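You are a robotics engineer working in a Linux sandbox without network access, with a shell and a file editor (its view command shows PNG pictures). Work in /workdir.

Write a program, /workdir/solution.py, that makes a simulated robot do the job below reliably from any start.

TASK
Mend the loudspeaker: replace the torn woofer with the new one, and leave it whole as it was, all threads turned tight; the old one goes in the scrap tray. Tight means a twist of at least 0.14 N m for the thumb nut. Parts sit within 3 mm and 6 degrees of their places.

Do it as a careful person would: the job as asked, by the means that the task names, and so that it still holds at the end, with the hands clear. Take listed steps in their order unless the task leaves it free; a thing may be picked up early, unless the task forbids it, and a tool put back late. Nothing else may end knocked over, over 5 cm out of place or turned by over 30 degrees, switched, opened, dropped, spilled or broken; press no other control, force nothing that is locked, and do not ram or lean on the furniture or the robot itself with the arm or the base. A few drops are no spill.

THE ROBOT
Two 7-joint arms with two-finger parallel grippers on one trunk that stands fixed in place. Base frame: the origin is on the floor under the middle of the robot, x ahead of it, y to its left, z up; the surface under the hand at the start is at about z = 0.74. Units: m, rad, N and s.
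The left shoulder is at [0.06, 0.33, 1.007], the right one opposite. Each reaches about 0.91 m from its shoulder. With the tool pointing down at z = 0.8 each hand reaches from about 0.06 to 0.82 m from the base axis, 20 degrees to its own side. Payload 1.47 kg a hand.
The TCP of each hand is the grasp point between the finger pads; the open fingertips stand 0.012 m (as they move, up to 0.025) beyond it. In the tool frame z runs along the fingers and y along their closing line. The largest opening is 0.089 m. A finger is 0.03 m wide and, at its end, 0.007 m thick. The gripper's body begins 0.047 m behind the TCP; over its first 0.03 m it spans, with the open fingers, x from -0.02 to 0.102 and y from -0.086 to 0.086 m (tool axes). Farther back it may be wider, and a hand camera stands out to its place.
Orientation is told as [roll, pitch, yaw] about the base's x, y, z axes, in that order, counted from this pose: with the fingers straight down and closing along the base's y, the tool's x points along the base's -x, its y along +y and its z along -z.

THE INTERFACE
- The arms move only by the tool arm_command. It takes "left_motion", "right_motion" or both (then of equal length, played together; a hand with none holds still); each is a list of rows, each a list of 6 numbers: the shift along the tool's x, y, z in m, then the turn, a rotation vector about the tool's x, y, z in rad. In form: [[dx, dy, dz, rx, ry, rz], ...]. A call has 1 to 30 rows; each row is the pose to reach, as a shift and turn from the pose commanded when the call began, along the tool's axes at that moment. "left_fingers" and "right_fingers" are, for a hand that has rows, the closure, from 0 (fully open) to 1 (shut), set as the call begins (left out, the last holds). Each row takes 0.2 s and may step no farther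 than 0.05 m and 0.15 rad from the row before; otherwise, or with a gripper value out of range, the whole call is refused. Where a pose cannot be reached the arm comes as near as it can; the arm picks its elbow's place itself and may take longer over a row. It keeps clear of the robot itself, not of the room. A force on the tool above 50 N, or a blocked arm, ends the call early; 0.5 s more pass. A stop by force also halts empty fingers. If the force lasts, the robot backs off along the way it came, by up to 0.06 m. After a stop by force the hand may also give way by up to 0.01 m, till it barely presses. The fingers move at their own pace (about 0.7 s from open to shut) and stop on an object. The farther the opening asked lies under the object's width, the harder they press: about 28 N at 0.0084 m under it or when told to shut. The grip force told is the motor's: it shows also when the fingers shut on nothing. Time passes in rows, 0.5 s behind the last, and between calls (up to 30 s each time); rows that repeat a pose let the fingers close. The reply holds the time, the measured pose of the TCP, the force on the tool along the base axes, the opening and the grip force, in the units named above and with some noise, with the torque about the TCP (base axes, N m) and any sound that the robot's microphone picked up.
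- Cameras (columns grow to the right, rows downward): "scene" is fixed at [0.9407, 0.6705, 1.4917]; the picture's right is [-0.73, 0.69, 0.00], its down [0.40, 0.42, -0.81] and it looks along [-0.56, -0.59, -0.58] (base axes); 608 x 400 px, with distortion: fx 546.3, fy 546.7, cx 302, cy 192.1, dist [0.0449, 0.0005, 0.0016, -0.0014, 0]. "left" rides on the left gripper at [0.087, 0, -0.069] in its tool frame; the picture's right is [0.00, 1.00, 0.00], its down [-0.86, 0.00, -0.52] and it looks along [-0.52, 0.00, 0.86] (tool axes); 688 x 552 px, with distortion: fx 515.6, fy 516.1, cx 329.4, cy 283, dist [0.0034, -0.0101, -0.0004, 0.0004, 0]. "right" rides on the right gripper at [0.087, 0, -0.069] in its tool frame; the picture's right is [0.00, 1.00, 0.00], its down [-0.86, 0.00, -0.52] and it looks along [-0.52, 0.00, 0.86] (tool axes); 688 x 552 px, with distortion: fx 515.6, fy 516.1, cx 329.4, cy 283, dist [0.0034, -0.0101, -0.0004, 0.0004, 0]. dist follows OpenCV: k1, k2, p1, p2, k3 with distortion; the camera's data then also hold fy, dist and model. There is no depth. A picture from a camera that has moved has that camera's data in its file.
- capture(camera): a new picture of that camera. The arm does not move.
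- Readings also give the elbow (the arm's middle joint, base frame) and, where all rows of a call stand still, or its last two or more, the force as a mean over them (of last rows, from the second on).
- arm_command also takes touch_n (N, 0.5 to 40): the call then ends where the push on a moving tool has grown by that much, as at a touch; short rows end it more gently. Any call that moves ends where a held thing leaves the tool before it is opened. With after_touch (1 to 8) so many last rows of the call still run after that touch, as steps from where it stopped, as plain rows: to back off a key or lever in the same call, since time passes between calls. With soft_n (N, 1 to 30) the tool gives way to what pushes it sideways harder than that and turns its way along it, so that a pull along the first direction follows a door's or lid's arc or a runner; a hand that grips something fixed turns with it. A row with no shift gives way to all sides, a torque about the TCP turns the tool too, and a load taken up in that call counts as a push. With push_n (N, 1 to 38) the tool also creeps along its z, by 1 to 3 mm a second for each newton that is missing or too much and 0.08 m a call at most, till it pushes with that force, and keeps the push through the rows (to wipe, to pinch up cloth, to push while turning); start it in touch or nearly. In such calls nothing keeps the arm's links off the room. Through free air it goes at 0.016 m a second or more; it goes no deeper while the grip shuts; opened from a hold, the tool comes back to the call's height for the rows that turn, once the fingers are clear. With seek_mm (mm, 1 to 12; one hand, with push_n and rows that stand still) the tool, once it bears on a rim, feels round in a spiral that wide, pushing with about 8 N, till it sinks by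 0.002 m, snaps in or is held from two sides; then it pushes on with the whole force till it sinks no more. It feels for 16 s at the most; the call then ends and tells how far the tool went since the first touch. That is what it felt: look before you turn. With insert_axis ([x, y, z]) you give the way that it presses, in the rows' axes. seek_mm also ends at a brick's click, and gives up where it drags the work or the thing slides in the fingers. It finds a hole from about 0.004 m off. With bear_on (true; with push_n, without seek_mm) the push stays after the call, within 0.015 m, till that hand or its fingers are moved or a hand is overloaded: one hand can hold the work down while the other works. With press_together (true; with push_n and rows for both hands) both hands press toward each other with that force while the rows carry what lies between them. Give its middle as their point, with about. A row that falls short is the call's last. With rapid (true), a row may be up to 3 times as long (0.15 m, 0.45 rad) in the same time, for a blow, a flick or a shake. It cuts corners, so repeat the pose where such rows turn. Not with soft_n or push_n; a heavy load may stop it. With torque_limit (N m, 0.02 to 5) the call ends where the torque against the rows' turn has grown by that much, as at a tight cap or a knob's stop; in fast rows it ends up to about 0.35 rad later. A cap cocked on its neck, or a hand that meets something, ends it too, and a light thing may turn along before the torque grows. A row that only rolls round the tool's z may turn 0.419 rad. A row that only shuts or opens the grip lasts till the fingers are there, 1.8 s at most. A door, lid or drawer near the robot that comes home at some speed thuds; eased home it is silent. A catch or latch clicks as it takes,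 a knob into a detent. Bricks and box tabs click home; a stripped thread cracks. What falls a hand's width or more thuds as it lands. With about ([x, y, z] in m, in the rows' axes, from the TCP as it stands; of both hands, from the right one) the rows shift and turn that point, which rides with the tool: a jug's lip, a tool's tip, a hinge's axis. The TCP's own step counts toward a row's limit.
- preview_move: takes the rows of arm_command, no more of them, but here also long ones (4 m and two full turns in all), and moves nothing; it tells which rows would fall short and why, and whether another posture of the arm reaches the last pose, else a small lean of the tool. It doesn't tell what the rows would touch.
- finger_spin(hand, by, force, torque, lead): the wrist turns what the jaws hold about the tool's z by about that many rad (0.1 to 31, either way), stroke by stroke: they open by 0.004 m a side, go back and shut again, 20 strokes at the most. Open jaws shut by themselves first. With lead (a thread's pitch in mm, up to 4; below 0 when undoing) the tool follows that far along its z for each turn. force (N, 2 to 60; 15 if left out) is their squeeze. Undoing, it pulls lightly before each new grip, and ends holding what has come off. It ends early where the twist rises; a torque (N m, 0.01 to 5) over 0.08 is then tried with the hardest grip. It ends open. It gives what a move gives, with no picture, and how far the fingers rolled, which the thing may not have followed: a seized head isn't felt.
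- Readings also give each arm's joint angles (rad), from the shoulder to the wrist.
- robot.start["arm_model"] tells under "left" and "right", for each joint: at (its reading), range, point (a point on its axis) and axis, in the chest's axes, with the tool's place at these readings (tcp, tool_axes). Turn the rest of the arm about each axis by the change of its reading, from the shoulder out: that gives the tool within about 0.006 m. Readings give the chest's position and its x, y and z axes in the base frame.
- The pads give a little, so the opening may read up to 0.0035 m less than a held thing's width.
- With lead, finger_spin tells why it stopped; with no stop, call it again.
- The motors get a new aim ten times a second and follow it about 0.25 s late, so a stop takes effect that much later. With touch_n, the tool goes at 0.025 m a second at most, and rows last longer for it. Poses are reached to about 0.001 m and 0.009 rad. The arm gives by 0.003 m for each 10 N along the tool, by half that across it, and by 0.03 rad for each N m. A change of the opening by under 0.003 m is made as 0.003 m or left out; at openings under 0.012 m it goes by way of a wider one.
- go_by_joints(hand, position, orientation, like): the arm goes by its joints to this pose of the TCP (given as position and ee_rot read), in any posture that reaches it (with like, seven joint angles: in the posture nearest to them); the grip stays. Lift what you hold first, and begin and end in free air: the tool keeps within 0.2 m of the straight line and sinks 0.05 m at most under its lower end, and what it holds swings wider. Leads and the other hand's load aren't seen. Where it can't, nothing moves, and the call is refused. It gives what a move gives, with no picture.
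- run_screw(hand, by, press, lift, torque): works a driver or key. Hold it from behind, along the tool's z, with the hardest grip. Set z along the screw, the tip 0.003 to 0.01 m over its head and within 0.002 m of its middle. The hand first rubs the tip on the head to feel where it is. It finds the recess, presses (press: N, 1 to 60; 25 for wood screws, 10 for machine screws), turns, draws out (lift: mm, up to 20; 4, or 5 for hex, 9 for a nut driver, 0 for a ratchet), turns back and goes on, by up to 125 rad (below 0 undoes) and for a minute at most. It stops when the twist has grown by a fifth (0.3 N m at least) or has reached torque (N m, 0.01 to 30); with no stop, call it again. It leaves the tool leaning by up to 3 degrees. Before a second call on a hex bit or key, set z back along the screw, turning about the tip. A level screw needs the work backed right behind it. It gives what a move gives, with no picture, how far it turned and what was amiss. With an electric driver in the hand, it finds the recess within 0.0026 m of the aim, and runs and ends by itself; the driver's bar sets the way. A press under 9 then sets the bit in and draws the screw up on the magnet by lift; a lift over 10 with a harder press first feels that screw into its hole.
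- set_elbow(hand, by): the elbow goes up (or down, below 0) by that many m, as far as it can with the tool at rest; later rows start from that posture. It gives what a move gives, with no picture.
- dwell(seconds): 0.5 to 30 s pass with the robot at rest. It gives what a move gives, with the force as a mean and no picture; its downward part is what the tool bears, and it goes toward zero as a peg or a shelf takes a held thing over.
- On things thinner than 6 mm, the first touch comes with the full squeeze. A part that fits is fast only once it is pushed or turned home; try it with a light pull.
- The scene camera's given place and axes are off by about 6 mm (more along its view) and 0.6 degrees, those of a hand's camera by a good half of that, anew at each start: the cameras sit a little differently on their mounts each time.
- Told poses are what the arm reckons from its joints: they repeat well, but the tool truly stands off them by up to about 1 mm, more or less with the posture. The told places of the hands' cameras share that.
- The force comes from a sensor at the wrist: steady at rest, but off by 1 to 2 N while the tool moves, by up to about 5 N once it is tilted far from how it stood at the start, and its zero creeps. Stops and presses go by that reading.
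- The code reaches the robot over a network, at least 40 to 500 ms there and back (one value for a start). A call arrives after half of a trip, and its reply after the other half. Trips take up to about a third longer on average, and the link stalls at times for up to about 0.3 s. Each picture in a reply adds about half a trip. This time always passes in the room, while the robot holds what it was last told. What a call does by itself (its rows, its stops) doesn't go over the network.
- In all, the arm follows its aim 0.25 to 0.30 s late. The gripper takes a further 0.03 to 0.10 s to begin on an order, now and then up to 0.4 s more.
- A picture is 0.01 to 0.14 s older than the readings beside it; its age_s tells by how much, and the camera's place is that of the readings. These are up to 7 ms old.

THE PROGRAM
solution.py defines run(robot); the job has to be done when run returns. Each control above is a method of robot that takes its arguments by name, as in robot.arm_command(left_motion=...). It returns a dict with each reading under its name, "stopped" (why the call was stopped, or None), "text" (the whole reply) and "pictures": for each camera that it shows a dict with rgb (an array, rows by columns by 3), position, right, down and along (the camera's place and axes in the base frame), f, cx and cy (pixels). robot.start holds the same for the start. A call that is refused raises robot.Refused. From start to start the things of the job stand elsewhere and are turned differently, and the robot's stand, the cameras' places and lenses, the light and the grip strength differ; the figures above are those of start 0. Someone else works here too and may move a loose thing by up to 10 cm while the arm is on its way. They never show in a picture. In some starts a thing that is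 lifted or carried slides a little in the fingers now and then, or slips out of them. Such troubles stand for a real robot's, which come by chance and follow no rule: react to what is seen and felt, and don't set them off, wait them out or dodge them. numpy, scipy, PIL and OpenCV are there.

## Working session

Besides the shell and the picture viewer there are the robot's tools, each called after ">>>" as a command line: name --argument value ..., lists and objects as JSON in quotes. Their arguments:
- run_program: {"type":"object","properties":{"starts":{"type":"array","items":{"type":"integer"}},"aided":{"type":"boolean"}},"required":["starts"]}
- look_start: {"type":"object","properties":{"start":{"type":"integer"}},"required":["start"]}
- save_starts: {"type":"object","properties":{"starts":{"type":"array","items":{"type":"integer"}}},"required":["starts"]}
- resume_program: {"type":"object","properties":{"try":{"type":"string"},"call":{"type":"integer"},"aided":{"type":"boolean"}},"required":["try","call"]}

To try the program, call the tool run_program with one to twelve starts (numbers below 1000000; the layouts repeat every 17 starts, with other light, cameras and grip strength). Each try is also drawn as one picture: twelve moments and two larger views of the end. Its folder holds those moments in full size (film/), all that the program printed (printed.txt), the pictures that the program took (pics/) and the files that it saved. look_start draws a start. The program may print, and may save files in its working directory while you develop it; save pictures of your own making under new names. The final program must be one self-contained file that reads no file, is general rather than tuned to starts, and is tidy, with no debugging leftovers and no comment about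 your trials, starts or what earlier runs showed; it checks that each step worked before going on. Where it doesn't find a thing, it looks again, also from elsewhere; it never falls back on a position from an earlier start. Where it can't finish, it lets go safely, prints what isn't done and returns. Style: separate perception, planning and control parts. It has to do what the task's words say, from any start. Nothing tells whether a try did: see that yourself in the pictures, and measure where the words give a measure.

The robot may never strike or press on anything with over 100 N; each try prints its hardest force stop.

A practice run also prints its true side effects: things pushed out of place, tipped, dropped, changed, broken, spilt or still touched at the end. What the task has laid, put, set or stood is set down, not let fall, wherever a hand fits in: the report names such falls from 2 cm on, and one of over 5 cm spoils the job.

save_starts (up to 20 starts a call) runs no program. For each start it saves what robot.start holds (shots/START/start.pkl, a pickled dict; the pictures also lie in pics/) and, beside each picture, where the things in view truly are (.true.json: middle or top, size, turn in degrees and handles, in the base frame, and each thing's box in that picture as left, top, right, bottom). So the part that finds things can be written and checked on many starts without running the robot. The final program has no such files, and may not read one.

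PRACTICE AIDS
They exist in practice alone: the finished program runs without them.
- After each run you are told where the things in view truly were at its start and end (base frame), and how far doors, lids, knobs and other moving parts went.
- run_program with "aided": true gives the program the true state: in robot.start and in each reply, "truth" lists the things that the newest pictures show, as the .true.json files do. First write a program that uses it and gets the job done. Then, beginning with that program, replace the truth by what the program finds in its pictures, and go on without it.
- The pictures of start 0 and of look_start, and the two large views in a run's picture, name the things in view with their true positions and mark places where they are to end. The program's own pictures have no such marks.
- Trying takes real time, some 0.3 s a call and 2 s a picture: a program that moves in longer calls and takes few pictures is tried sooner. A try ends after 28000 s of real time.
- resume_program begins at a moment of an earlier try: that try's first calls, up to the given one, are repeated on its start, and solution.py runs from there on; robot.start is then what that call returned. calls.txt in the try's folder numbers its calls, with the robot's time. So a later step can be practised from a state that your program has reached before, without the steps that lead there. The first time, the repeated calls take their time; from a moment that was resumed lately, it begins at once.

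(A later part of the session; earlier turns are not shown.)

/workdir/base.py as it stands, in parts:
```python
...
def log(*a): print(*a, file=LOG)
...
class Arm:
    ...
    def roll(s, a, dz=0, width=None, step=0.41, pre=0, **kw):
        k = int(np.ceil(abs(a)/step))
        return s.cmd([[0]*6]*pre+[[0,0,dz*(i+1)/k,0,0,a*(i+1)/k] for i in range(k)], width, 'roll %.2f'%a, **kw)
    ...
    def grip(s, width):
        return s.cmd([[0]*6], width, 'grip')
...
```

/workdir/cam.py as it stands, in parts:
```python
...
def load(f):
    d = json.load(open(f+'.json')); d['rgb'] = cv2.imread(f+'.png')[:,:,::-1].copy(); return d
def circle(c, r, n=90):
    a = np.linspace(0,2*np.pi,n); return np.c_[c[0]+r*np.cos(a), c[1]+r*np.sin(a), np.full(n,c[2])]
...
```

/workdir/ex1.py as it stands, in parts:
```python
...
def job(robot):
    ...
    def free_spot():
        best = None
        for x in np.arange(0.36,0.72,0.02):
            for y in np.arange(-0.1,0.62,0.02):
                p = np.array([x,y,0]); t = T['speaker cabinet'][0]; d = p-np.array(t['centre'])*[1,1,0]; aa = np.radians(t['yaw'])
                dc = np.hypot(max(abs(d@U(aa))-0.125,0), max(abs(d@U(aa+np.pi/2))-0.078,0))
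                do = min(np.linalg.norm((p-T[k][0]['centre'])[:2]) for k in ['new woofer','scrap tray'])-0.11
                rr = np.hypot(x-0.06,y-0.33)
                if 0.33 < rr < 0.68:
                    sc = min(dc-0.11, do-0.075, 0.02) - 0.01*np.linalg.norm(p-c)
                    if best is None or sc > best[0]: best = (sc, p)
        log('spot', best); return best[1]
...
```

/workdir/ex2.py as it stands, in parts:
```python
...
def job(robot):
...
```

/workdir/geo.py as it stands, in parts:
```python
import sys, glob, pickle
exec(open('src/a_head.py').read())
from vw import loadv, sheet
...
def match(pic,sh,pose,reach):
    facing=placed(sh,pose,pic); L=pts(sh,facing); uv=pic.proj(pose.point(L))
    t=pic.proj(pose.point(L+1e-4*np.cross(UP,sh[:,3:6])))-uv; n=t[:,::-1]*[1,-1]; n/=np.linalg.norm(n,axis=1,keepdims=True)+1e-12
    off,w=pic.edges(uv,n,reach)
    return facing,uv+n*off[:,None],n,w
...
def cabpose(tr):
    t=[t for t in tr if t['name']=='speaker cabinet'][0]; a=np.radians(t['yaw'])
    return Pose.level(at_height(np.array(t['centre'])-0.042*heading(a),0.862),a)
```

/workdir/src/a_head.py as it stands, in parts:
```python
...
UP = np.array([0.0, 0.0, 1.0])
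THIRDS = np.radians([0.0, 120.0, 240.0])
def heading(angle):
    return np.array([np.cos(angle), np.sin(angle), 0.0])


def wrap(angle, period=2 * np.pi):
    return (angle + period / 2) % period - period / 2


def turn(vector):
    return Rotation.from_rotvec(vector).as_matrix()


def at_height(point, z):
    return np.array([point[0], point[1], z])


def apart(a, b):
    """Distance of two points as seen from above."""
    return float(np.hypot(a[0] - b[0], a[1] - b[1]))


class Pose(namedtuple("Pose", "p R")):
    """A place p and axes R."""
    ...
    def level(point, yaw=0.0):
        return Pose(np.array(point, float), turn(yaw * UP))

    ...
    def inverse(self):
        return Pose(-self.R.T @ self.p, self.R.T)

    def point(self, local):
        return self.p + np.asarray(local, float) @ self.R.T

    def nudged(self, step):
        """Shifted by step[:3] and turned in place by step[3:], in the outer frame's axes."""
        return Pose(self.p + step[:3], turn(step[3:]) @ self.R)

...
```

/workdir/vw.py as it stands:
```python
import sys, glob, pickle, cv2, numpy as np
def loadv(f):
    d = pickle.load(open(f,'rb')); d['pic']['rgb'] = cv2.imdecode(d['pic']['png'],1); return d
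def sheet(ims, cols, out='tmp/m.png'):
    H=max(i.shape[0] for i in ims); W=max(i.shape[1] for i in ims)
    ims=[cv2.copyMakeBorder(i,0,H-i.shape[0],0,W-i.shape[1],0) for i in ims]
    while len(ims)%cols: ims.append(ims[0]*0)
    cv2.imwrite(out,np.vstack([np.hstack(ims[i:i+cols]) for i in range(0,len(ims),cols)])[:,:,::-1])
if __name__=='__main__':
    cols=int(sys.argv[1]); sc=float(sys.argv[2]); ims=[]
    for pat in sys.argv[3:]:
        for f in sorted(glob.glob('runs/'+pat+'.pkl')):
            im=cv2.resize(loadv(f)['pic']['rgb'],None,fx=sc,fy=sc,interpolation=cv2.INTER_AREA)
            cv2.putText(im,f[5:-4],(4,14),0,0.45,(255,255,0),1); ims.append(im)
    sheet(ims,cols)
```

View /workdir/tmp/m.png

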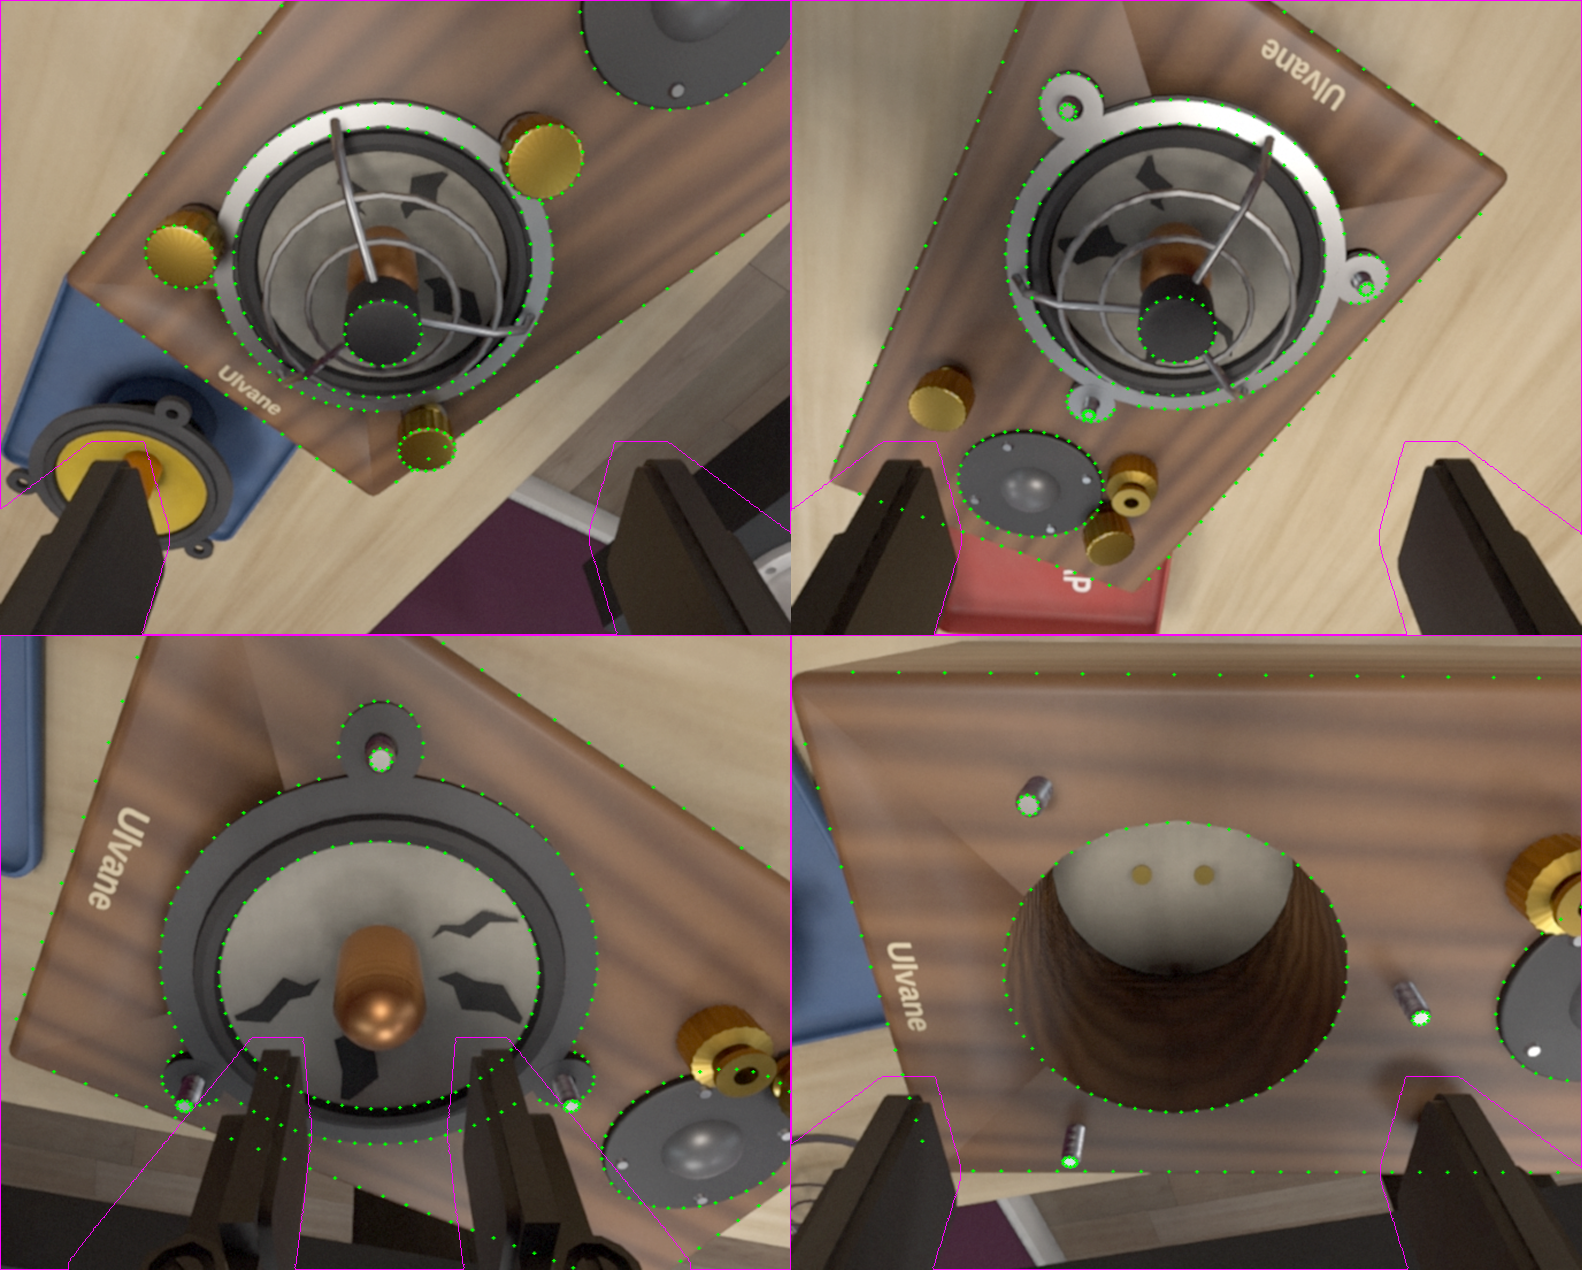

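```bash
cd /workdir && cat > src/b_see.py <<'E'


# --------------------------------------------------------------------------
# The parts
#
# The cabinet's frame lies in its baffle, on the woofer's axis, with x toward
# the tweeter. The frames of woofer, guard and nut lie in their seating faces.
# --------------------------------------------------------------------------

TABLE_Z = 0.74
CABINET_HEIGHT = 0.122
CABINET_BACK, CABINET_FRONT, CABINET_SIDE = -0.083, 0.167, 0.0775
STUDS = np.array([0.062 * heading(a) for a in THIRDS])
STUD_HEIGHT = 0.013
FLANGE = 0.004              # thickness of a woofer's flange
WOOFER_DEPTH = 0.056        # from the flange down to the magnet's foot
KNOB_TOP = 0.037
NUT_SEAT = 0.006            # a tight nut's foot, over the baffle
NUT_LOOSE = 0.012           # the foot of a nut that only rests on its stud
NUT_HEIGHT = 0.018
TRAY_FLOOR, TRAY_RIM, TRAY_HALF = 0.004, 0.025, 0.09
PITCH = 0.001


def arc(radius, z, count, centre=(0, 0), span=(0, 2 * np.pi), wall=0.0):
    """Edge points as rows of place, outward normal and the height of the wall below them."""
    angles = span[0] + (span[1] - span[0]) * (np.arange(count) + 0.5) / count
    normals = np.array([heading(a) for a in angles])
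    return np.c_[at_height(centre, z) + radius * normals, normals, np.full(count, wall)]


def rectangle(back, front, side, z, pitch=0.009):
    corners = np.array([[front, -side, z], [front, side, z], [back, side, z], [back, -side, z]])
    rows = []
    for a, b in zip(corners, np.roll(corners, -1, axis=0)):
        length = np.linalg.norm(b - a)
        along = (b - a) / length
        for s in np.linspace(0.015, length - 0.015, int(length / pitch)):
            rows.append(np.r_[a + s * along, np.cross(along, UP), 0.0])
    return np.array(rows)


def eared_rim(z, wall):
    rim = [arc(0.0565, z, 20, span=(a + 0.22, a + 1.87), wall=wall) for a in THIRDS]
    ears = [arc(0.009, z, 12, stud, (a - 1.9, a + 1.9), wall) for a, stud in zip(THIRDS, STUDS)]
    return np.vstack(rim + ears)


def raised(edges, z):
    return edges + np.r_[z * UP, np.zeros(4)]


BOX_EDGES = np.vstack([rectangle(-0.0823, 0.166, 0.0768, -0.0027),
                       arc(0.0307, 0.002, 36, (0.1192, 0), wall=0.002)])
STUD_EDGES = np.vstack([arc(0.0021, STUD_HEIGHT, 10, stud) for stud in STUDS])
POCKET_EDGES = arc(0.0461, 0.0, 60)
WOOFER_EDGES = np.vstack([eared_rim(0.0036, 0.0036), arc(0.0418, 0.0032, 60)])
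RING_EDGES = np.vstack([arc(0.0496, 0.0017, 54), eared_rim(0.0017, 0.0)])
KNOB_EDGES = arc(0.0109, 0.0363, 24)
NUT_EDGES = arc(0.0102, 0.0174, 32)

# What the cabinet looks like at each stage of the job.
CABINET_EDGES = {
    "guard": np.vstack([BOX_EDGES, raised(RING_EDGES[:114], FLANGE), raised(KNOB_EDGES, FLANGE)]),
    "woofer": np.vstack([BOX_EDGES, WOOFER_EDGES, STUD_EDGES]),
    "empty": np.vstack([BOX_EDGES, POCKET_EDGES, STUD_EDGES]),
}

# name; edges; the height of the plane in which most of them lie; the turn after which the part
# looks the same; the TCP's height over the part's frame in a grip; the width in that grip.
Part = namedtuple("Part", "name edges plane period grip width")
NEW_WOOFER = Part("new woofer", WOOFER_EDGES, 0.003, THIRDS[1], 0.027, 0.0236)
OLD_WOOFER = NEW_WOOFER._replace(name="torn woofer")
GUARD = Part("guard", np.vstack([RING_EDGES, KNOB_EDGES]), 0.0017, THIRDS[1], 0.0518, 0.0226)
NUT = Part("thumb nut", NUT_EDGES, 0.0174, 0.0, 0.0305, 0.0212)
SCRAP_TRAY = Part("scrap tray", rectangle(-0.089, 0.089, 0.089, 0.024), 0.024, np.pi / 2, None, None)


def cabinet_part(stage):
    return Part("cabinet", CABINET_EDGES[stage], 0.0, 2 * np.pi, None, None)


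# --------------------------------------------------------------------------
# Perception
# --------------------------------------------------------------------------

HAND_CAMERA = Pose(np.array([0.087, 0.0, -0.069]),
                   np.array([[0, 1, 0], [-0.857, 0, -0.516], [-0.516, 0, 0.857]]).T)
MOUNT_SPREAD = np.r_[[0.003] * 3, [0.006] * 3]
ON_A_TOP = np.array([0.01, 0.01, 0.0005, 0.0, 0.0, 0.1])      # how far a fit may move a part,
ANY_WAY = np.array([0.01, 0.01, 0.01, 0.1, 0.1, 0.1])         # along and about its own axes

# A part as found: its pose, how well the picture's edges agree (0 to 1), the share in view.
Sighting = namedtuple("Sighting", "pose agreement share")


def fingertip(opening):
    """How far the fingertips stand beyond the TCP."""
    return 0.025 - 0.013 * (max(opening - 0.025, 0) / 0.064) ** 2


def slants(tones, floor):
    """Per pixel, the direction of the edge as a doubled angle, damped where it is faint."""
    gx = cv2.Sobel(tones, cv2.CV_32F, 1, 0, scale=0.125)
    gy = cv2.Sobel(tones, cv2.CV_32F, 0, 1, scale=0.125)
    xx, yy, xy = (gx * gx).sum(2), (gy * gy).sum(2), (gx * gy).sum(2)
    return np.dstack([xx - yy, 2 * xy]) / (xx + yy + floor ** 2)[..., None]


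def doubled(normals):
    x, y = normals[:, 0], normals[:, 1]
    return np.c_[x * x - y * y, 2 * x * y]


def sample(image, pixels):
    return cv2.remap(image, pixels.astype(np.float32), None, cv2.INTER_LINEAR)


class Picture:
    """A picture with its camera. `mount` corrects the camera's told pose."""

    def __init__(self, shot, mount=None, opening=None):
        self.shot = shot
        self.mount = np.zeros(6) if mount is None else mount
        u, _, vt = np.linalg.svd(np.array([shot["right"], shot["down"], shot["along"]], float).T)
        self.told = Pose(np.array(shot["position"], float), u @ vt)
        logs = np.log(cv2.GaussianBlur(shot["rgb"].astype(np.float32), (0, 0), 0.9) + 20)
        red, green, blue = cv2.split(logs)
        self.tones = np.dstack([logs.mean(2), red - blue, green - (red + blue) / 2])
        self.slants = slants(self.tones, 0.015)
        self.clear = np.ones(logs.shape[:2], np.uint8)
        if opening is not None:
            self._hide_fingers(opening)

    def _hide_fingers(self, opening):
        tip = fingertip(opening)
        finger = np.array([[0.012, 0, tip], [0.012, 0.007, tip], [-0.014, 0, tip],
                           [-0.016, 0, tip - 0.03], [-0.016, 0, -0.03], [0.012, 0.016, tip - 0.04],
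                           [0.012, 0.022, tip - 0.06]]) + [0, opening / 2, 0]
        for side in (-1, 1):
            pixels = self._lens(HAND_CAMERA.inverse().point(finger * [1, side, 1]))
            cv2.fillConvexPoly(self.clear, cv2.convexHull(pixels.round().astype(np.int32)), 0)
        self.clear = cv2.erode(self.clear, np.ones((13, 13), np.uint8))

    def _lens(self, points):
        shot = self.shot
        k1, k2, p1, p2, k3 = shot.get("dist", np.zeros(5))
        depth = np.maximum(points[..., 2], 1e-4)
        x, y = (np.clip(points[..., i] / depth, -1.5, 1.5) for i in (0, 1))
        r = x * x + y * y
        k = 1 + r * (k1 + r * (k2 + r * k3))
        u = x * k + 2 * p1 * x * y + p2 * (r + 2 * x * x)
        v = y * k + p1 * (r + 2 * y * y) + 2 * p2 * x * y
        return np.stack([shot["cx"] + shot["f"] * u, shot["cy"] + shot.get("fy", shot["f"]) * v], -1)

    def camera(self, mount=None):
        return self.told.nudged(self.mount if mount is None else mount)

    def project(self, points, mount=None):
        return self._lens(self.camera(mount).inverse().point(points))

    def in_view(self, pixels):
        return sample(self.clear, pixels) > 0

    def colours(self, points):
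        """The colours at those of the points that are in view."""
        pixels = self.project(points)[None]
        return sample(self.shot["rgb"], pixels)[self.in_view(pixels)].astype(float)

    def from_above(self, centre, half, grain):
        """The tones of a level square round centre (columns along x, rows along y), and what of it is in view."""
        steps = grain * np.arange(-round(half / grain), round(half / grain) + 1)
        x, y = np.meshgrid(steps, steps)
        pixels = self.project(centre + np.dstack([x, y, 0 * x]))
        blur = 0.4 * grain * self.shot["f"] / np.linalg.norm(self.told.p - centre)
        return sample(cv2.GaussianBlur(self.tones, (0, 0), blur), pixels), self.in_view(pixels)

    def trace(self, edges, pose):
        """Where the edges should show: their points in the part's frame, pixels and pixel normals."""
        facing = ((pose.inverse().point(self.camera().p) - edges[:, :3]) * edges[:, 3:6]).sum(1) > 0
        points = edges[:, :3] - np.outer(facing * edges[:, 6], UP)
        pixels = self.project(pose.point(points))
        along = self.project(pose.point(points + 1e-4 * np.cross(UP, edges[:, 3:6]))) - pixels
        along /= np.linalg.norm(along, axis=1, keepdims=True) + 1e-12
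        return points, pixels, along[:, ::-1] * [1, -1]

    def nearest_edges(self, pixels, normals, reach):
        """The best edge within reach along each normal, and a weight for it."""
        steps = np.arange(-reach - 1, reach + 1.01, 0.5)
        line = pixels[:, None] + normals[:, None] * steps[None, :, None]
        along = (normals[:, ::-1] * [1, -1])[:, None]
        profile = sum(sample(self.tones, line + k * along) for k in (-1.5, 0, 1.5)) / 3
        slope, steps = np.linalg.norm(profile[:, 2:] - profile[:, :-2], axis=2), steps[2:-2]
        before, here, after = slope[:, :-2], slope[:, 1:-1], slope[:, 2:]
        merit = here * (here >= before) * (here > after) * np.exp(-(steps / reach) ** 2)
        best = np.arange(len(pixels)), merit.argmax(1)
        a, b, c = before[best], here[best], after[best]
        offset = steps[best[1]] + 0.25 * (a - c) / np.minimum(a - 2 * b + c, -1e-6)
        found = (merit[best] > 0) & self.in_view(line).all(1)
        return pixels + normals * (found * offset)[:, None], found * b * b / (b * b + 0.03 ** 2)


def judge(pictures, edges, pose):
    marks = []
    for picture in pictures:
        _, pixels, normals = picture.trace(edges, pose)
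        agree = (sample(picture.slants, pixels[None])[0] * doubled(normals)).sum(1)
        marks.extend(agree[picture.in_view(pixels[None])[0]])
    return Sighting(pose, float(np.mean(marks)) if marks else 0.0, len(marks) / len(edges) / len(pictures))


def refine(pictures, edges, guess, spread=ON_A_TOP, reaches=(8, 5, 3, 3), calibrate=False):
    """Fit the edges to the pictures. With calibrate, the mount that they share is fitted too."""
    spread = np.r_[spread, MOUNT_SPREAD * calibrate]
    free = np.flatnonzero(spread)
    state = np.r_[np.zeros(6), pictures[0].mount]
    for reach in reaches:
        matches = []
        for picture in pictures:
            points, pixels, normals = picture.trace(edges, guess.nudged(state[:6]))
            matches.append((picture, points, normals, *picture.nearest_edges(pixels, normals, reach)))

        def misses(x):
            pose = guess.nudged(x[:6])
            return np.concatenate([((picture.project(pose.point(points), x[6:]) - found) * normals).sum(1)
                                   for picture, points, normals, found, _ in matches])

        miss, trust = misses(state), np.concatenate([match[-1] for match in matches])
        slopes = np.array([(misses(state + 1e-5 * np.eye(12)[i]) - miss) / 1e-5 for i in free]).T
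        prior, step = spread[free] ** -2.0, np.zeros(len(free))
        for _ in range(6):
            weight = trust / (1 + (4 * (miss + slopes @ step) / reach) ** 2) / (reach / 2) ** 2
            step = np.linalg.solve(slopes.T @ (slopes * weight[:, None]) + np.diag(prior),
                                   -slopes.T @ (weight * miss) - prior * state[free])
        state[free] += step
        for picture in pictures:
            picture.mount = state[6:].copy()
    return judge(pictures, edges, guess.nudged(state[:6]))


def candidates(picture, part, centre, radius, count):
    """Level poses at centre's height, within radius of it, where the part's flat edges show best."""
    edges = part.edges[np.abs(part.edges[:, 2] - part.plane) < 0.007]
    extent = np.hypot(edges[:, 0], edges[:, 1]).max()
    pixel = np.linalg.norm(picture.told.p - centre) / picture.shot["f"]
    grain = max(pixel, extent / 70, radius / 220)
    span, margin = round(radius / grain), round(extent / grain) + 1
    tones, seen = picture.from_above(centre + part.plane * UP, (span + margin) * grain, grain)
    field = slants(tones, 0.02) * cv2.erode(seen.astype(np.uint8), np.ones((5, 5), np.uint8))[..., None]
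    field = cv2.GaussianBlur(field, (0, 0), 0.8)
    best = np.full((2 * span + 1,) * 2, -np.inf)
    best_yaw = np.zeros_like(best)
    for yaw in np.linspace(0, part.period, int(part.period / 0.06) + 1, endpoint=False):
        spin = turn(yaw * UP)
        columns, rows = ((edges[:, :3] @ spin.T)[:, :2] / grain).round().astype(int).T + margin
        template = np.zeros((2 * margin + 1, 2 * margin + 1, 2), np.float32)
        np.add.at(template, (rows, columns), doubled(edges[:, 3:6] @ spin.T))
        score = cv2.matchTemplate(field, template, cv2.TM_CCORR)
        best_yaw[score > best] = yaw
        best = np.maximum(best, score)
    poses = []
    for _ in range(count):
        row, column = np.unravel_index(best.argmax(), best.shape)
        poses.append(Pose.level(centre + grain * np.array([column - span, row - span, 0]), best_yaw[row, column]))
        cv2.circle(best, (int(column), int(row)), max(3, margin // 3), -1e9, -1)
    return poses


def hue_shares(picture, pose, radii, z):
    """Of a ring on a part: the shares that are yellow and red."""
    rgb = picture.colours(pose.point(np.vstack([arc(r, z, 24)[:, :3] for r in radii])))
    if len(rgb) == 0:
        return 0.0, 0.0
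    red, green, blue = rgb.T
    return np.mean((blue < 0.5 * green) & (green > 0.5 * red)), np.mean((green < 0.5 * red) & (blue > 0.6 * green))


def coloured_as(picture, part, pose):
    if part is NEW_WOOFER:
        return hue_shares(picture, pose, (0.03, 0.037), 0.0)[0] > 0.5
    if part is OLD_WOOFER:
        return hue_shares(picture, pose, (0.03, 0.037), 0.0)[0] < 0.2
    if part is SCRAP_TRAY:
        return hue_shares(picture, pose, (0.06, 0.075), TRAY_FLOOR)[1] > 0.4
    return True


def detect(picture, part, centre, radius, spread=ON_A_TOP):
    """The best sighting of the part at centre's height and within radius of it, or None."""
    found = [refine([picture], part.edges, guess, spread, (5, 3, 3))
             for guess in candidates(picture, part, centre, radius, 4)]
    found = [s for s in found if s.share > 0.4 and coloured_as(picture, part, s.pose)]
    return max(found, key=lambda s: s.agreement * s.share ** 0.5, default=None)
E
python3 - <<'E'
import re
s=open('/workdir/src/a_head.py').read()
s=s.replace('''        """Shifted by step[:3] and turned in place by step[3:], in the outer frame's axes."""
        return Pose(self.p + step[:3], turn(step[3:]) @ self.R)''','''        """Shifted along its own axes by step[:3] and turned about them by step[3:]."""
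        return self @ Pose(np.array(step[:3], float), turn(step[3:]))''')
open('/workdir/src/a_head.py','w').write(s)
E
cat > pt.py <<'E'
import sys, glob, pickle, json, time
exec(open('src/a_head.py').read()+open('src/b_see.py').read())
from vw import loadv, sheet
np.set_printoptions(precision=4, suppress=True, linewidth=200)
def overlay(pic,items,sc=1.0,text=''):
    im=cv2.resize((255*(pic.shot['rgb']/255.)**0.7).astype(np.uint8),None,fx=sc,fy=sc,interpolation=cv2.INTER_CUBIC if sc>1 else cv2.INTER_AREA)
    cs,_=cv2.findContours(cv2.resize(pic.clear,None,fx=sc,fy=sc),cv2.RETR_LIST,cv2.CHAIN_APPROX_SIMPLE); cv2.drawContours(im,cs,-1,(255,0,255),1)
    for e,pose in items:
        for q in pic.trace(e,pose)[1]: cv2.circle(im,tuple((((q+.5)*sc-.5)*16).round().astype(int).tolist()),14,(0,255,0),-1,cv2.LINE_AA,4)
    cv2.putText(im,text,(4,14),0,0.45,(255,255,0),1)
    return im
def true_poses(tr,name):
    out=[]
    for t in tr:
        if t['name']!=name or ('centre' not in t and name!='scrap tray'): continue
        a=np.radians(t['yaw']); c=np.array(t.get('centre',t.get('top')))
        if name=='speaker cabinet': p=at_height(c-0.042*heading(a),0.862)
        elif 'woofer' in name: p=c-0.007*heading(a)+0.0187*UP
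        elif 'guard' in name: p=c-0.007*heading(a)-0.0185*UP
        elif 'nut' in name: p=c-0.009*UP
        else: p=at_height(c,0.74)
        out.append((Pose.level(p,a),t.get('tilt',0)))
    return out
def err(s,t,period):
    if s is None: return 'NONE'
    return '%5.1f %5.1fz %5.1f° a%.2f s%.2f'%(1000*apart(s.pose.p,t.p),1000*(s.pose.p[2]-t.p[2]),np.degrees(wrap(s.pose.yaw-t.yaw,period or 1e-9)),s.agreement,s.share)
E
cat > t5.py <<'E'
from pt import *
for i in range(17):
    s=pickle.load(open(f'shots/{i}/start.pkl','rb')); tr=[]
    for f in glob.glob(f'shots/{i}/pics/*.true.json'):
        j=json.load(open(f)); tr+=j if isinstance(j,list) else j.get('things',j)
    p=Picture(s['pictures']['scene']); t0=time.time(); o=[]
    for part,name,z in [(cabinet_part('guard'),'speaker cabinet',0.862),(NEW_WOOFER,'new woofer',0.8),(SCRAP_TRAY,'scrap tray',0.74)]:
        o.append(err(detect(p,part,np.array([0.55,0.1,z]),0.55,np.array([.01,.01,.005,0,0,.1])),true_poses(tr,name)[0][0],part.period))
    print(i,' | '.join(o),round(time.time()-t0,1))
E
python3 t5.py
```

```text
0   2.5   1.6z   0.6° a0.85 s1.00 |   3.4   3.3z   0.0° a0.89 s1.00 |   3.6   0.4z  -0.1° a0.78 s1.00 16.9
1   6.5  -2.1z   0.3° a0.81 s1.00 |   4.1  -0.3z   0.4° a0.89 s1.00 |   5.0   2.3z   0.1° a0.99 s1.00 18.9
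2  22.3   6.5z  -0.6° a0.79 s1.00 |  26.1   2.2z  -0.8° a0.87 s1.00 |  17.4   7.5z  -1.0° a0.94 s1.00 16.1
3   5.6  -0.3z   0.3° a0.89 s1.00 |   6.5   1.4z   0.3° a0.89 s1.00 |   1.6  -3.1z  -0.1° a0.96 s1.00 17.2
4  10.4  -4.4z   0.3° a0.76 s1.00 |  15.5  -1.9z  -0.3° a0.84 s1.00 |  15.5  -0.9z   0.5° a0.99 s1.00 20.7
5   3.4   9.2z  -0.5° a0.93 s1.00 |   3.2   9.1z   0.0° a0.95 s0.96 |   6.3   4.1z   0.1° a0.99 s1.00 12.2
6  22.4   4.4z  -0.3° a0.78 s1.00 |   8.3  12.7z  -0.3° a0.92 s1.00 |   7.5   3.2z  -0.2° a0.83 s1.00 12.3
7  10.5   4.3z   0.5° a0.81 s1.00 |  13.7   1.7z   0.0° a0.89 s1.00 |  13.0  10.9z   0.9° a0.96 s1.00 12.5
8  13.2  -5.5z   0.1° a0.89 s1.00 |  11.5  -0.5z   0.4° a0.91 s1.00 |   9.8  -4.4z  -0.6° a0.97 s1.00 16.4
9   5.8   8.8z  -0.5° a0.85 s1.00 |   5.8   9.1z  -0.6° a0.93 s1.00 |   6.4   7.9z  -0.2° a0.97 s1.00 16.3
10   9.5   6.9z  -0.7° a0.81 s1.00 |  12.3   4.2z  -0.6° a0.90 s1.00 |  12.5   2.9z  -0.7° a0.99 s1.00 15.8
11   8.4   6.0z  -0.3° a0.81 s1.00 |   6.6   7.2z   0.2° a0.92 s1.00 |  12.0   3.6z   0.0° a0.77 s1.00 15.7
12  10.6  10.8z  -0.0° a0.89 s1.00 |   8.5   9.0z   0.5° a0.90 s1.00 |  19.3   0.8z  -0.9° a0.82 s1.00 16.0
13   6.9  -4.0z   0.6° a0.81 s1.00 |   6.9  -0.6z  -0.3° a0.85 s1.00 |  10.6  -2.9z   0.3° a0.97 s1.00 20.0
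14   8.1 -10.9z  -0.8° a0.91 s1.00 |   6.9  -0.1z   0.0° a0.90 s1.00 |   1.8  -6.3z  -0.9° a0.99 s1.00 14.1
15  13.8   1.7z   0.4° a0.76 s1.00 |  12.4   0.1z  -0.7° a0.85 s1.00 |  17.4   3.8z   0.2° a0.95 s1.00 12.7
16   8.3   7.4z   0.3° a0.78 s1.00 |   7.4   3.5z  -0.3° a0.88 s1.00 |  11.2   1.9z   0.1° a0.99 s1.00 14.2
```

```bash
cd /workdir && cat > t6.py <<'E'
from pt import *
M={}
for s in [0,1,2,7,9,10,14,16]:
    ds=[loadv(f) for f in sorted(glob.glob(f'runs/006_start{s}/v00[5-9]*.pkl'))]
    P=[Picture(d['pic'],None,d['w']) for d in ds]; t=true_poses(ds[0]['truth'],'speaker cabinet')[0][0]
    part=cabinet_part('guard'); t0=time.time()
    f=detect(P[0],part,t.p+[0.02,-0.015,0],0.13,np.array([.01,.01,.005,0,0,.1])); o=err(f,t,7)
    g=Pose.level(at_height(f.pose.p,0.862),f.pose.yaw)
    r=refine(P,part.edges,g,np.array([.01,.01,1e-5,0,0,.1]),(20,14,10,7,5,3,3),calibrate=True)
    M[s]=P[0].mount
    each=[refine([p],part.edges,r.pose) for p in P]
    print(s,o,'|',err(r,t,7),P[0].mount,'spread',[round(1000*apart(e.pose.p,r.pose.p),2) for e in each],round(time.time()-t0,1))
pickle.dump(M,open('tmp/mounts.pkl','wb'))
E
python3 t6.py
cat > t7.py <<'E'
from pt import *
M=pickle.load(open('tmp/mounts.pkl','rb'))
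tests={'nonuts':[('guard','speaker cabinet'),(GUARD,'wire guard')],'aboveguard':[('guard','speaker cabinet'),(GUARD,'wire guard')],'abovenut':[('guard','speaker cabinet')],'noguard':[('woofer','speaker cabinet'),(OLD_WOOFER,'torn woofer')],
 'aboveold':[(OLD_WOOFER,'torn woofer')],'empty':[('empty','speaker cabinet')],'putguard':[(GUARD,'wire guard')],'guardtable':[(GUARD,'wire guard')],'guardfar':[(GUARD,'wire guard')],'aboveguard2':[(GUARD,'wire guard')],
 'intray':[(OLD_WOOFER,'torn woofer'),(SCRAP_TRAY,'scrap tray')],'newfar':[(NEW_WOOFER,'new woofer')],'new':[(NEW_WOOFER,'new woofer')],'abovenew':[(NEW_WOOFER,'new woofer')],'putnew':[(NEW_WOOFER,'new woofer'),('woofer','speaker cabinet')],'overnew':[('empty','speaker cabinet')]}
for s in map(int,sys.argv[1:]):
    for f in sorted(glob.glob(f'runs/006_start{s}/v*.pkl')):
        tag=f.split('_')[-1][:-4]
        if tag not in tests: continue
        d=loadv(f); p=Picture(d['pic'],M[s],d['w']); o=[]; t0=time.time()
        for part,name in tests[tag]:
            part=cabinet_part(part) if isinstance(part,str) else part
            t=true_poses(d['truth'],name)
            if not t: continue
            o.append(part.name[:6]+' '+err(detect(p,part,t[0][0].p+[0.01,-0.01,0],0.04),t[0][0],part.period)+(' TILT%d'%t[0][1] if t[0][1] else ''))
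        print(s,f[-len(tag)-8:-4].ljust(16),' | '.join(o),round(time.time()-t0,1))
E
python3 t7.py 0 10
```

```text
0   3.9  -1.7z   0.4° a0.95 s0.87 |   0.3  -0.0z   0.5° a0.92 s0.85 [-0.0008 -0.0019 -0.0039  0.0022 -0.0015 -0.    ] spread [0.1, 0.12, 0.13, 0.21, 0.08] 3.3
1   2.0   0.8z   0.1° a0.91 s0.97 |   0.9   0.0z   0.0° a0.90 s0.87 [ 0.0014 -0.0023 -0.0002 -0.0012  0.0006 -0.0004] spread [0.14, 0.15, 0.16, 0.14, 0.02] 2.6
2   2.9   2.5z  -0.1° a0.93 s0.99 |   0.1   0.0z  -0.2° a0.92 s0.87 [-0.0015 -0.0027  0.0007  0.0032  0.001   0.0014] spread [0.18, 0.08, 0.14, 0.04, 0.08] 2.5
7   2.9   4.0z  -0.3° a0.75 s0.95 |   1.5   0.0z  -0.2° a0.92 s0.85 [ 0.0036  0.0009  0.0084 -0.0006  0.0022  0.0002] spread [0.08, 0.1, 0.07, 0.04, 0.07] 3.0
9   0.8   2.4z   0.1° a0.94 s0.92 |   1.0   0.0z   0.0° a0.92 s0.85 [0.0003 0.0012 0.0025 0.0051 0.0022 0.0013] spread [0.2, 0.24, 0.11, 0.05, 0.13] 3.2
10   1.7  -2.3z  -0.6° a0.93 s0.73 |   0.5  -0.0z  -0.7° a0.91 s0.83 [-0.0012  0.0012 -0.003   0.0057  0.0011  0.001 ] spread [0.05, 0.09, 0.33, 0.17, 0.06] 3.4
14   4.7  -0.7z  -0.5° a0.94 s0.82 |   0.6  -0.0z  -0.4° a0.91 s0.83 [-0.0039  0.0011 -0.0005 -0.0002 -0.0038 -0.0007] spread [0.18, 0.09, 0.07, 0.08, 0.2] 3.0
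16   1.2  -1.5z  -0.5° a0.95 s0.92 |   1.1  -0.0z  -0.5° a0.91 s0.86 [-0.0001 -0.0007 -0.0025  0.0011 -0.001  -0.0002] spread [0.07, 0.12, 0.19, 0.14, 0.16] 3.0
0 010_abovenut     cabine   1.0  -0.1z   0.3° a0.85 s0.70 1.9
0 016_abovenut     cabine   3.8  -0.2z  -3.0° a0.37 s0.52 1.7
0 022_abovenut     cabine   0.4  -0.1z  -0.1° a0.82 s0.53 1.7
0 028_nonuts       cabine   0.9  -0.4z  -0.2° a0.90 s0.79 | guard   0.4   0.1z   0.1° a0.89 s1.00 2.3
0 029_nonuts       cabine   1.1   0.0z  -0.3° a0.92 s0.80 | guard   0.7   0.4z   0.1° a0.92 s1.00 2.3
0 030_nonuts       cabine   1.2  -0.2z  -0.3° a0.90 s1.00 | guard   0.9   0.4z   0.0° a0.92 s1.00 2.3
0 031_aboveguard   cabine   0.7  -0.2z  -0.5° a0.89 s0.65 | guard   0.4   0.2z   0.1° a0.90 s0.93 2.4
0 036_putguard     guard   0.3  -0.0z   0.0° a0.92 s0.98 0.8
0 037_guardtable   guard   0.5   0.0z   0.0° a0.94 s1.00 0.8
0 038_noguard      cabine   0.1   0.2z   0.1° a0.91 s0.83 | torn w   0.4   0.5z   0.1° a0.96 s1.00 2.8
0 039_noguard      cabine   0.6   0.7z   0.0° a0.95 s0.83 | torn w   0.2   0.8z   0.2° a0.94 s1.00 2.8
0 040_noguard      cabine   0.6   0.0z   0.0° a0.93 s1.00 | torn w   0.2   0.4z   0.1° a0.96 s1.00 3.1
0 041_aboveold     torn w   0.2   0.1z   0.1° a0.94 s0.83 0.9
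0 048_intray       torn w   0.3   0.8z   0.1° a0.99 s1.00 | scrap    1.2  -0.4z  -0.7° a0.98 s0.82 1.5
0 049_empty        cabine   0.2   0.3z   0.2° a0.83 s0.74 2.3
0 050_empty        cabine   0.7   0.3z  -0.0° a0.91 s0.75 1.6
0 051_empty        cabine   0.5   0.3z   0.1° a0.94 s1.00 1.6
0 052_empty        cabine   0.6  -0.2z   0.1° a0.84 s0.71 1.6
0 053_newfar       new wo   1.1   0.7z   0.2° a0.96 s1.00 0.7
0 054_new          new wo   1.0   0.4z   0.2° a0.98 s1.00 0.7
0 055_new          new wo   1.3   0.7z   0.1° a0.97 s1.00 0.7
0 056_new          new wo   0.6   0.6z   0.1° a0.96 s1.00 0.7
0 057_abovenew     new wo   1.4   0.1z   0.2° a0.98 s0.85 0.7
0 061_overnew      cabine  46.1  -0.0z -88.8° a0.13 s0.76 1.6
0 065_putnew       new wo   0.8   0.4z  -0.2° a0.92 s0.91 | cabine   0.6   0.3z   0.2° a0.88 s0.83 2.4
0 068_guardfar     guard   0.6   0.2z   0.1° a0.95 s1.00 0.7
0 069_aboveguard2  guard   0.4   0.1z   0.1° a0.93 s0.93 0.9
0 076_putguard     guard   0.4   0.1z   0.0° a0.90 s1.00 0.8
0 080_abovenut     cabine   1.1  -0.4z  -0.7° a0.86 s0.45 1.7
10 010_abovenut     cabine   2.5  -0.2z   0.8° a0.46 s0.67 1.7
10 016_abovenut     cabine   0.8  -0.2z  -0.6° a0.87 s0.56 2.1
10 022_abovenut     cabine   0.2  -0.5z  -1.2° a0.80 s0.52 2.0
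10 028_nonuts       cabine   1.3   0.4z  -0.8° a0.88 s0.85 | guard   1.0   0.8z  -0.6° a0.91 s1.00 2.4
10 029_nonuts       cabine   1.4   0.3z  -0.8° a0.89 s0.74 | guard   0.9   0.6z  -0.5° a0.88 s1.00 2.6
10 030_nonuts       cabine   1.2   0.6z  -0.6° a0.92 s0.92 | guard   1.1   0.9z  -0.5° a0.94 s1.00 2.6
10 031_aboveguard   cabine   1.1   0.1z  -0.5° a0.91 s0.65 | guard   1.1   0.5z  -0.5° a0.92 s0.94 3.3
10 036_putguard     guard   0.6  -0.1z  -0.5° a0.89 s0.99 1.0
10 037_guardtable   guard   0.4   0.2z  -0.4° a0.89 s1.00 1.0
10 038_noguard      cabine   1.0   0.8z  -0.6° a0.88 s0.86 | torn w   0.8   1.1z  -0.4° a0.95 s1.00 2.5
10 039_noguard      cabine   1.3   0.8z  -0.5° a0.91 s0.78 | torn w   1.0   1.0z  -0.5° a0.95 s1.00 2.8
10 040_noguard      cabine   1.1   0.7z  -0.6° a0.93 s0.94 | torn w   1.2   1.0z  -0.4° a0.95 s1.00 2.7
10 041_aboveold     torn w   0.7   0.5z  -0.5° a0.94 s0.87 0.8
10 048_intray       torn w   0.3   0.8z  -0.1° a0.99 s1.00 | scrap    0.8  -0.1z   0.1° a0.96 s0.82 1.5
10 049_empty        cabine   0.6   0.6z  -0.4° a0.80 s0.80 1.8
10 050_empty        cabine   0.8   0.5z  -0.5° a0.82 s0.70 1.9
10 051_empty        cabine   0.6   0.7z  -0.6° a0.95 s0.90 1.7
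10 052_empty        cabine   0.6   0.5z  -0.5° a0.83 s0.67 1.6
10 053_newfar       new wo   1.1   1.0z  -0.4° a0.96 s1.00 0.8
10 054_new          new wo   0.9   0.9z  -0.4° a0.97 s1.00 0.7
10 055_new          new wo   1.2   0.8z  -0.4° a0.96 s1.00 0.7
10 056_new          new wo   1.1   0.9z  -0.4° a0.97 s1.00 0.7
10 057_abovenew     new wo   1.1   0.5z  -0.4° a0.98 s0.85 1.0
10 061_overnew      cabine   0.8   0.8z  -0.5° a0.94 s0.89 2.0
10 064_putnew       new wo NONE | cabine   1.2   0.8z  -0.7° a0.45 s0.85 3.2
10 067_guardfar     guard   0.3   0.2z  -0.4° a0.93 s1.00 0.8
10 068_aboveguard2  guard   1.0   0.3z  -0.5° a0.88 s0.94 0.7
10 074_putguard     guard   0.4   0.7z  -0.5° a0.91 s1.00 0.7
10 078_abovenut     cabine  58.8  -0.2z 141.2° a0.05 s0.58 1.7
```

```bash
cd /workdir && python3 - <<'E'
from vw import *
ims=[]
for f in sorted(glob.glob('runs/006_start*/v*nut*.pkl')+glob.glob('runs/007_start[34]/v*_off.pkl')):
    d=loadv(f)
    if 0.019<d['w']<0.023 and any(k in f for k in('held','lift','hover','_off')):
        im=d['pic']['rgb'][300:520,220:440]; im=(255*(im/255.)**0.7).astype(np.uint8); cv2.putText(im,f[7:-4].replace('start','s'),(2,10),0,0.38,(255,255,0),1); ims.append(im)
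print(len(ims)); sheet(ims[::max(1,len(ims)//35)][:42],7)
E
```

```text
48
```

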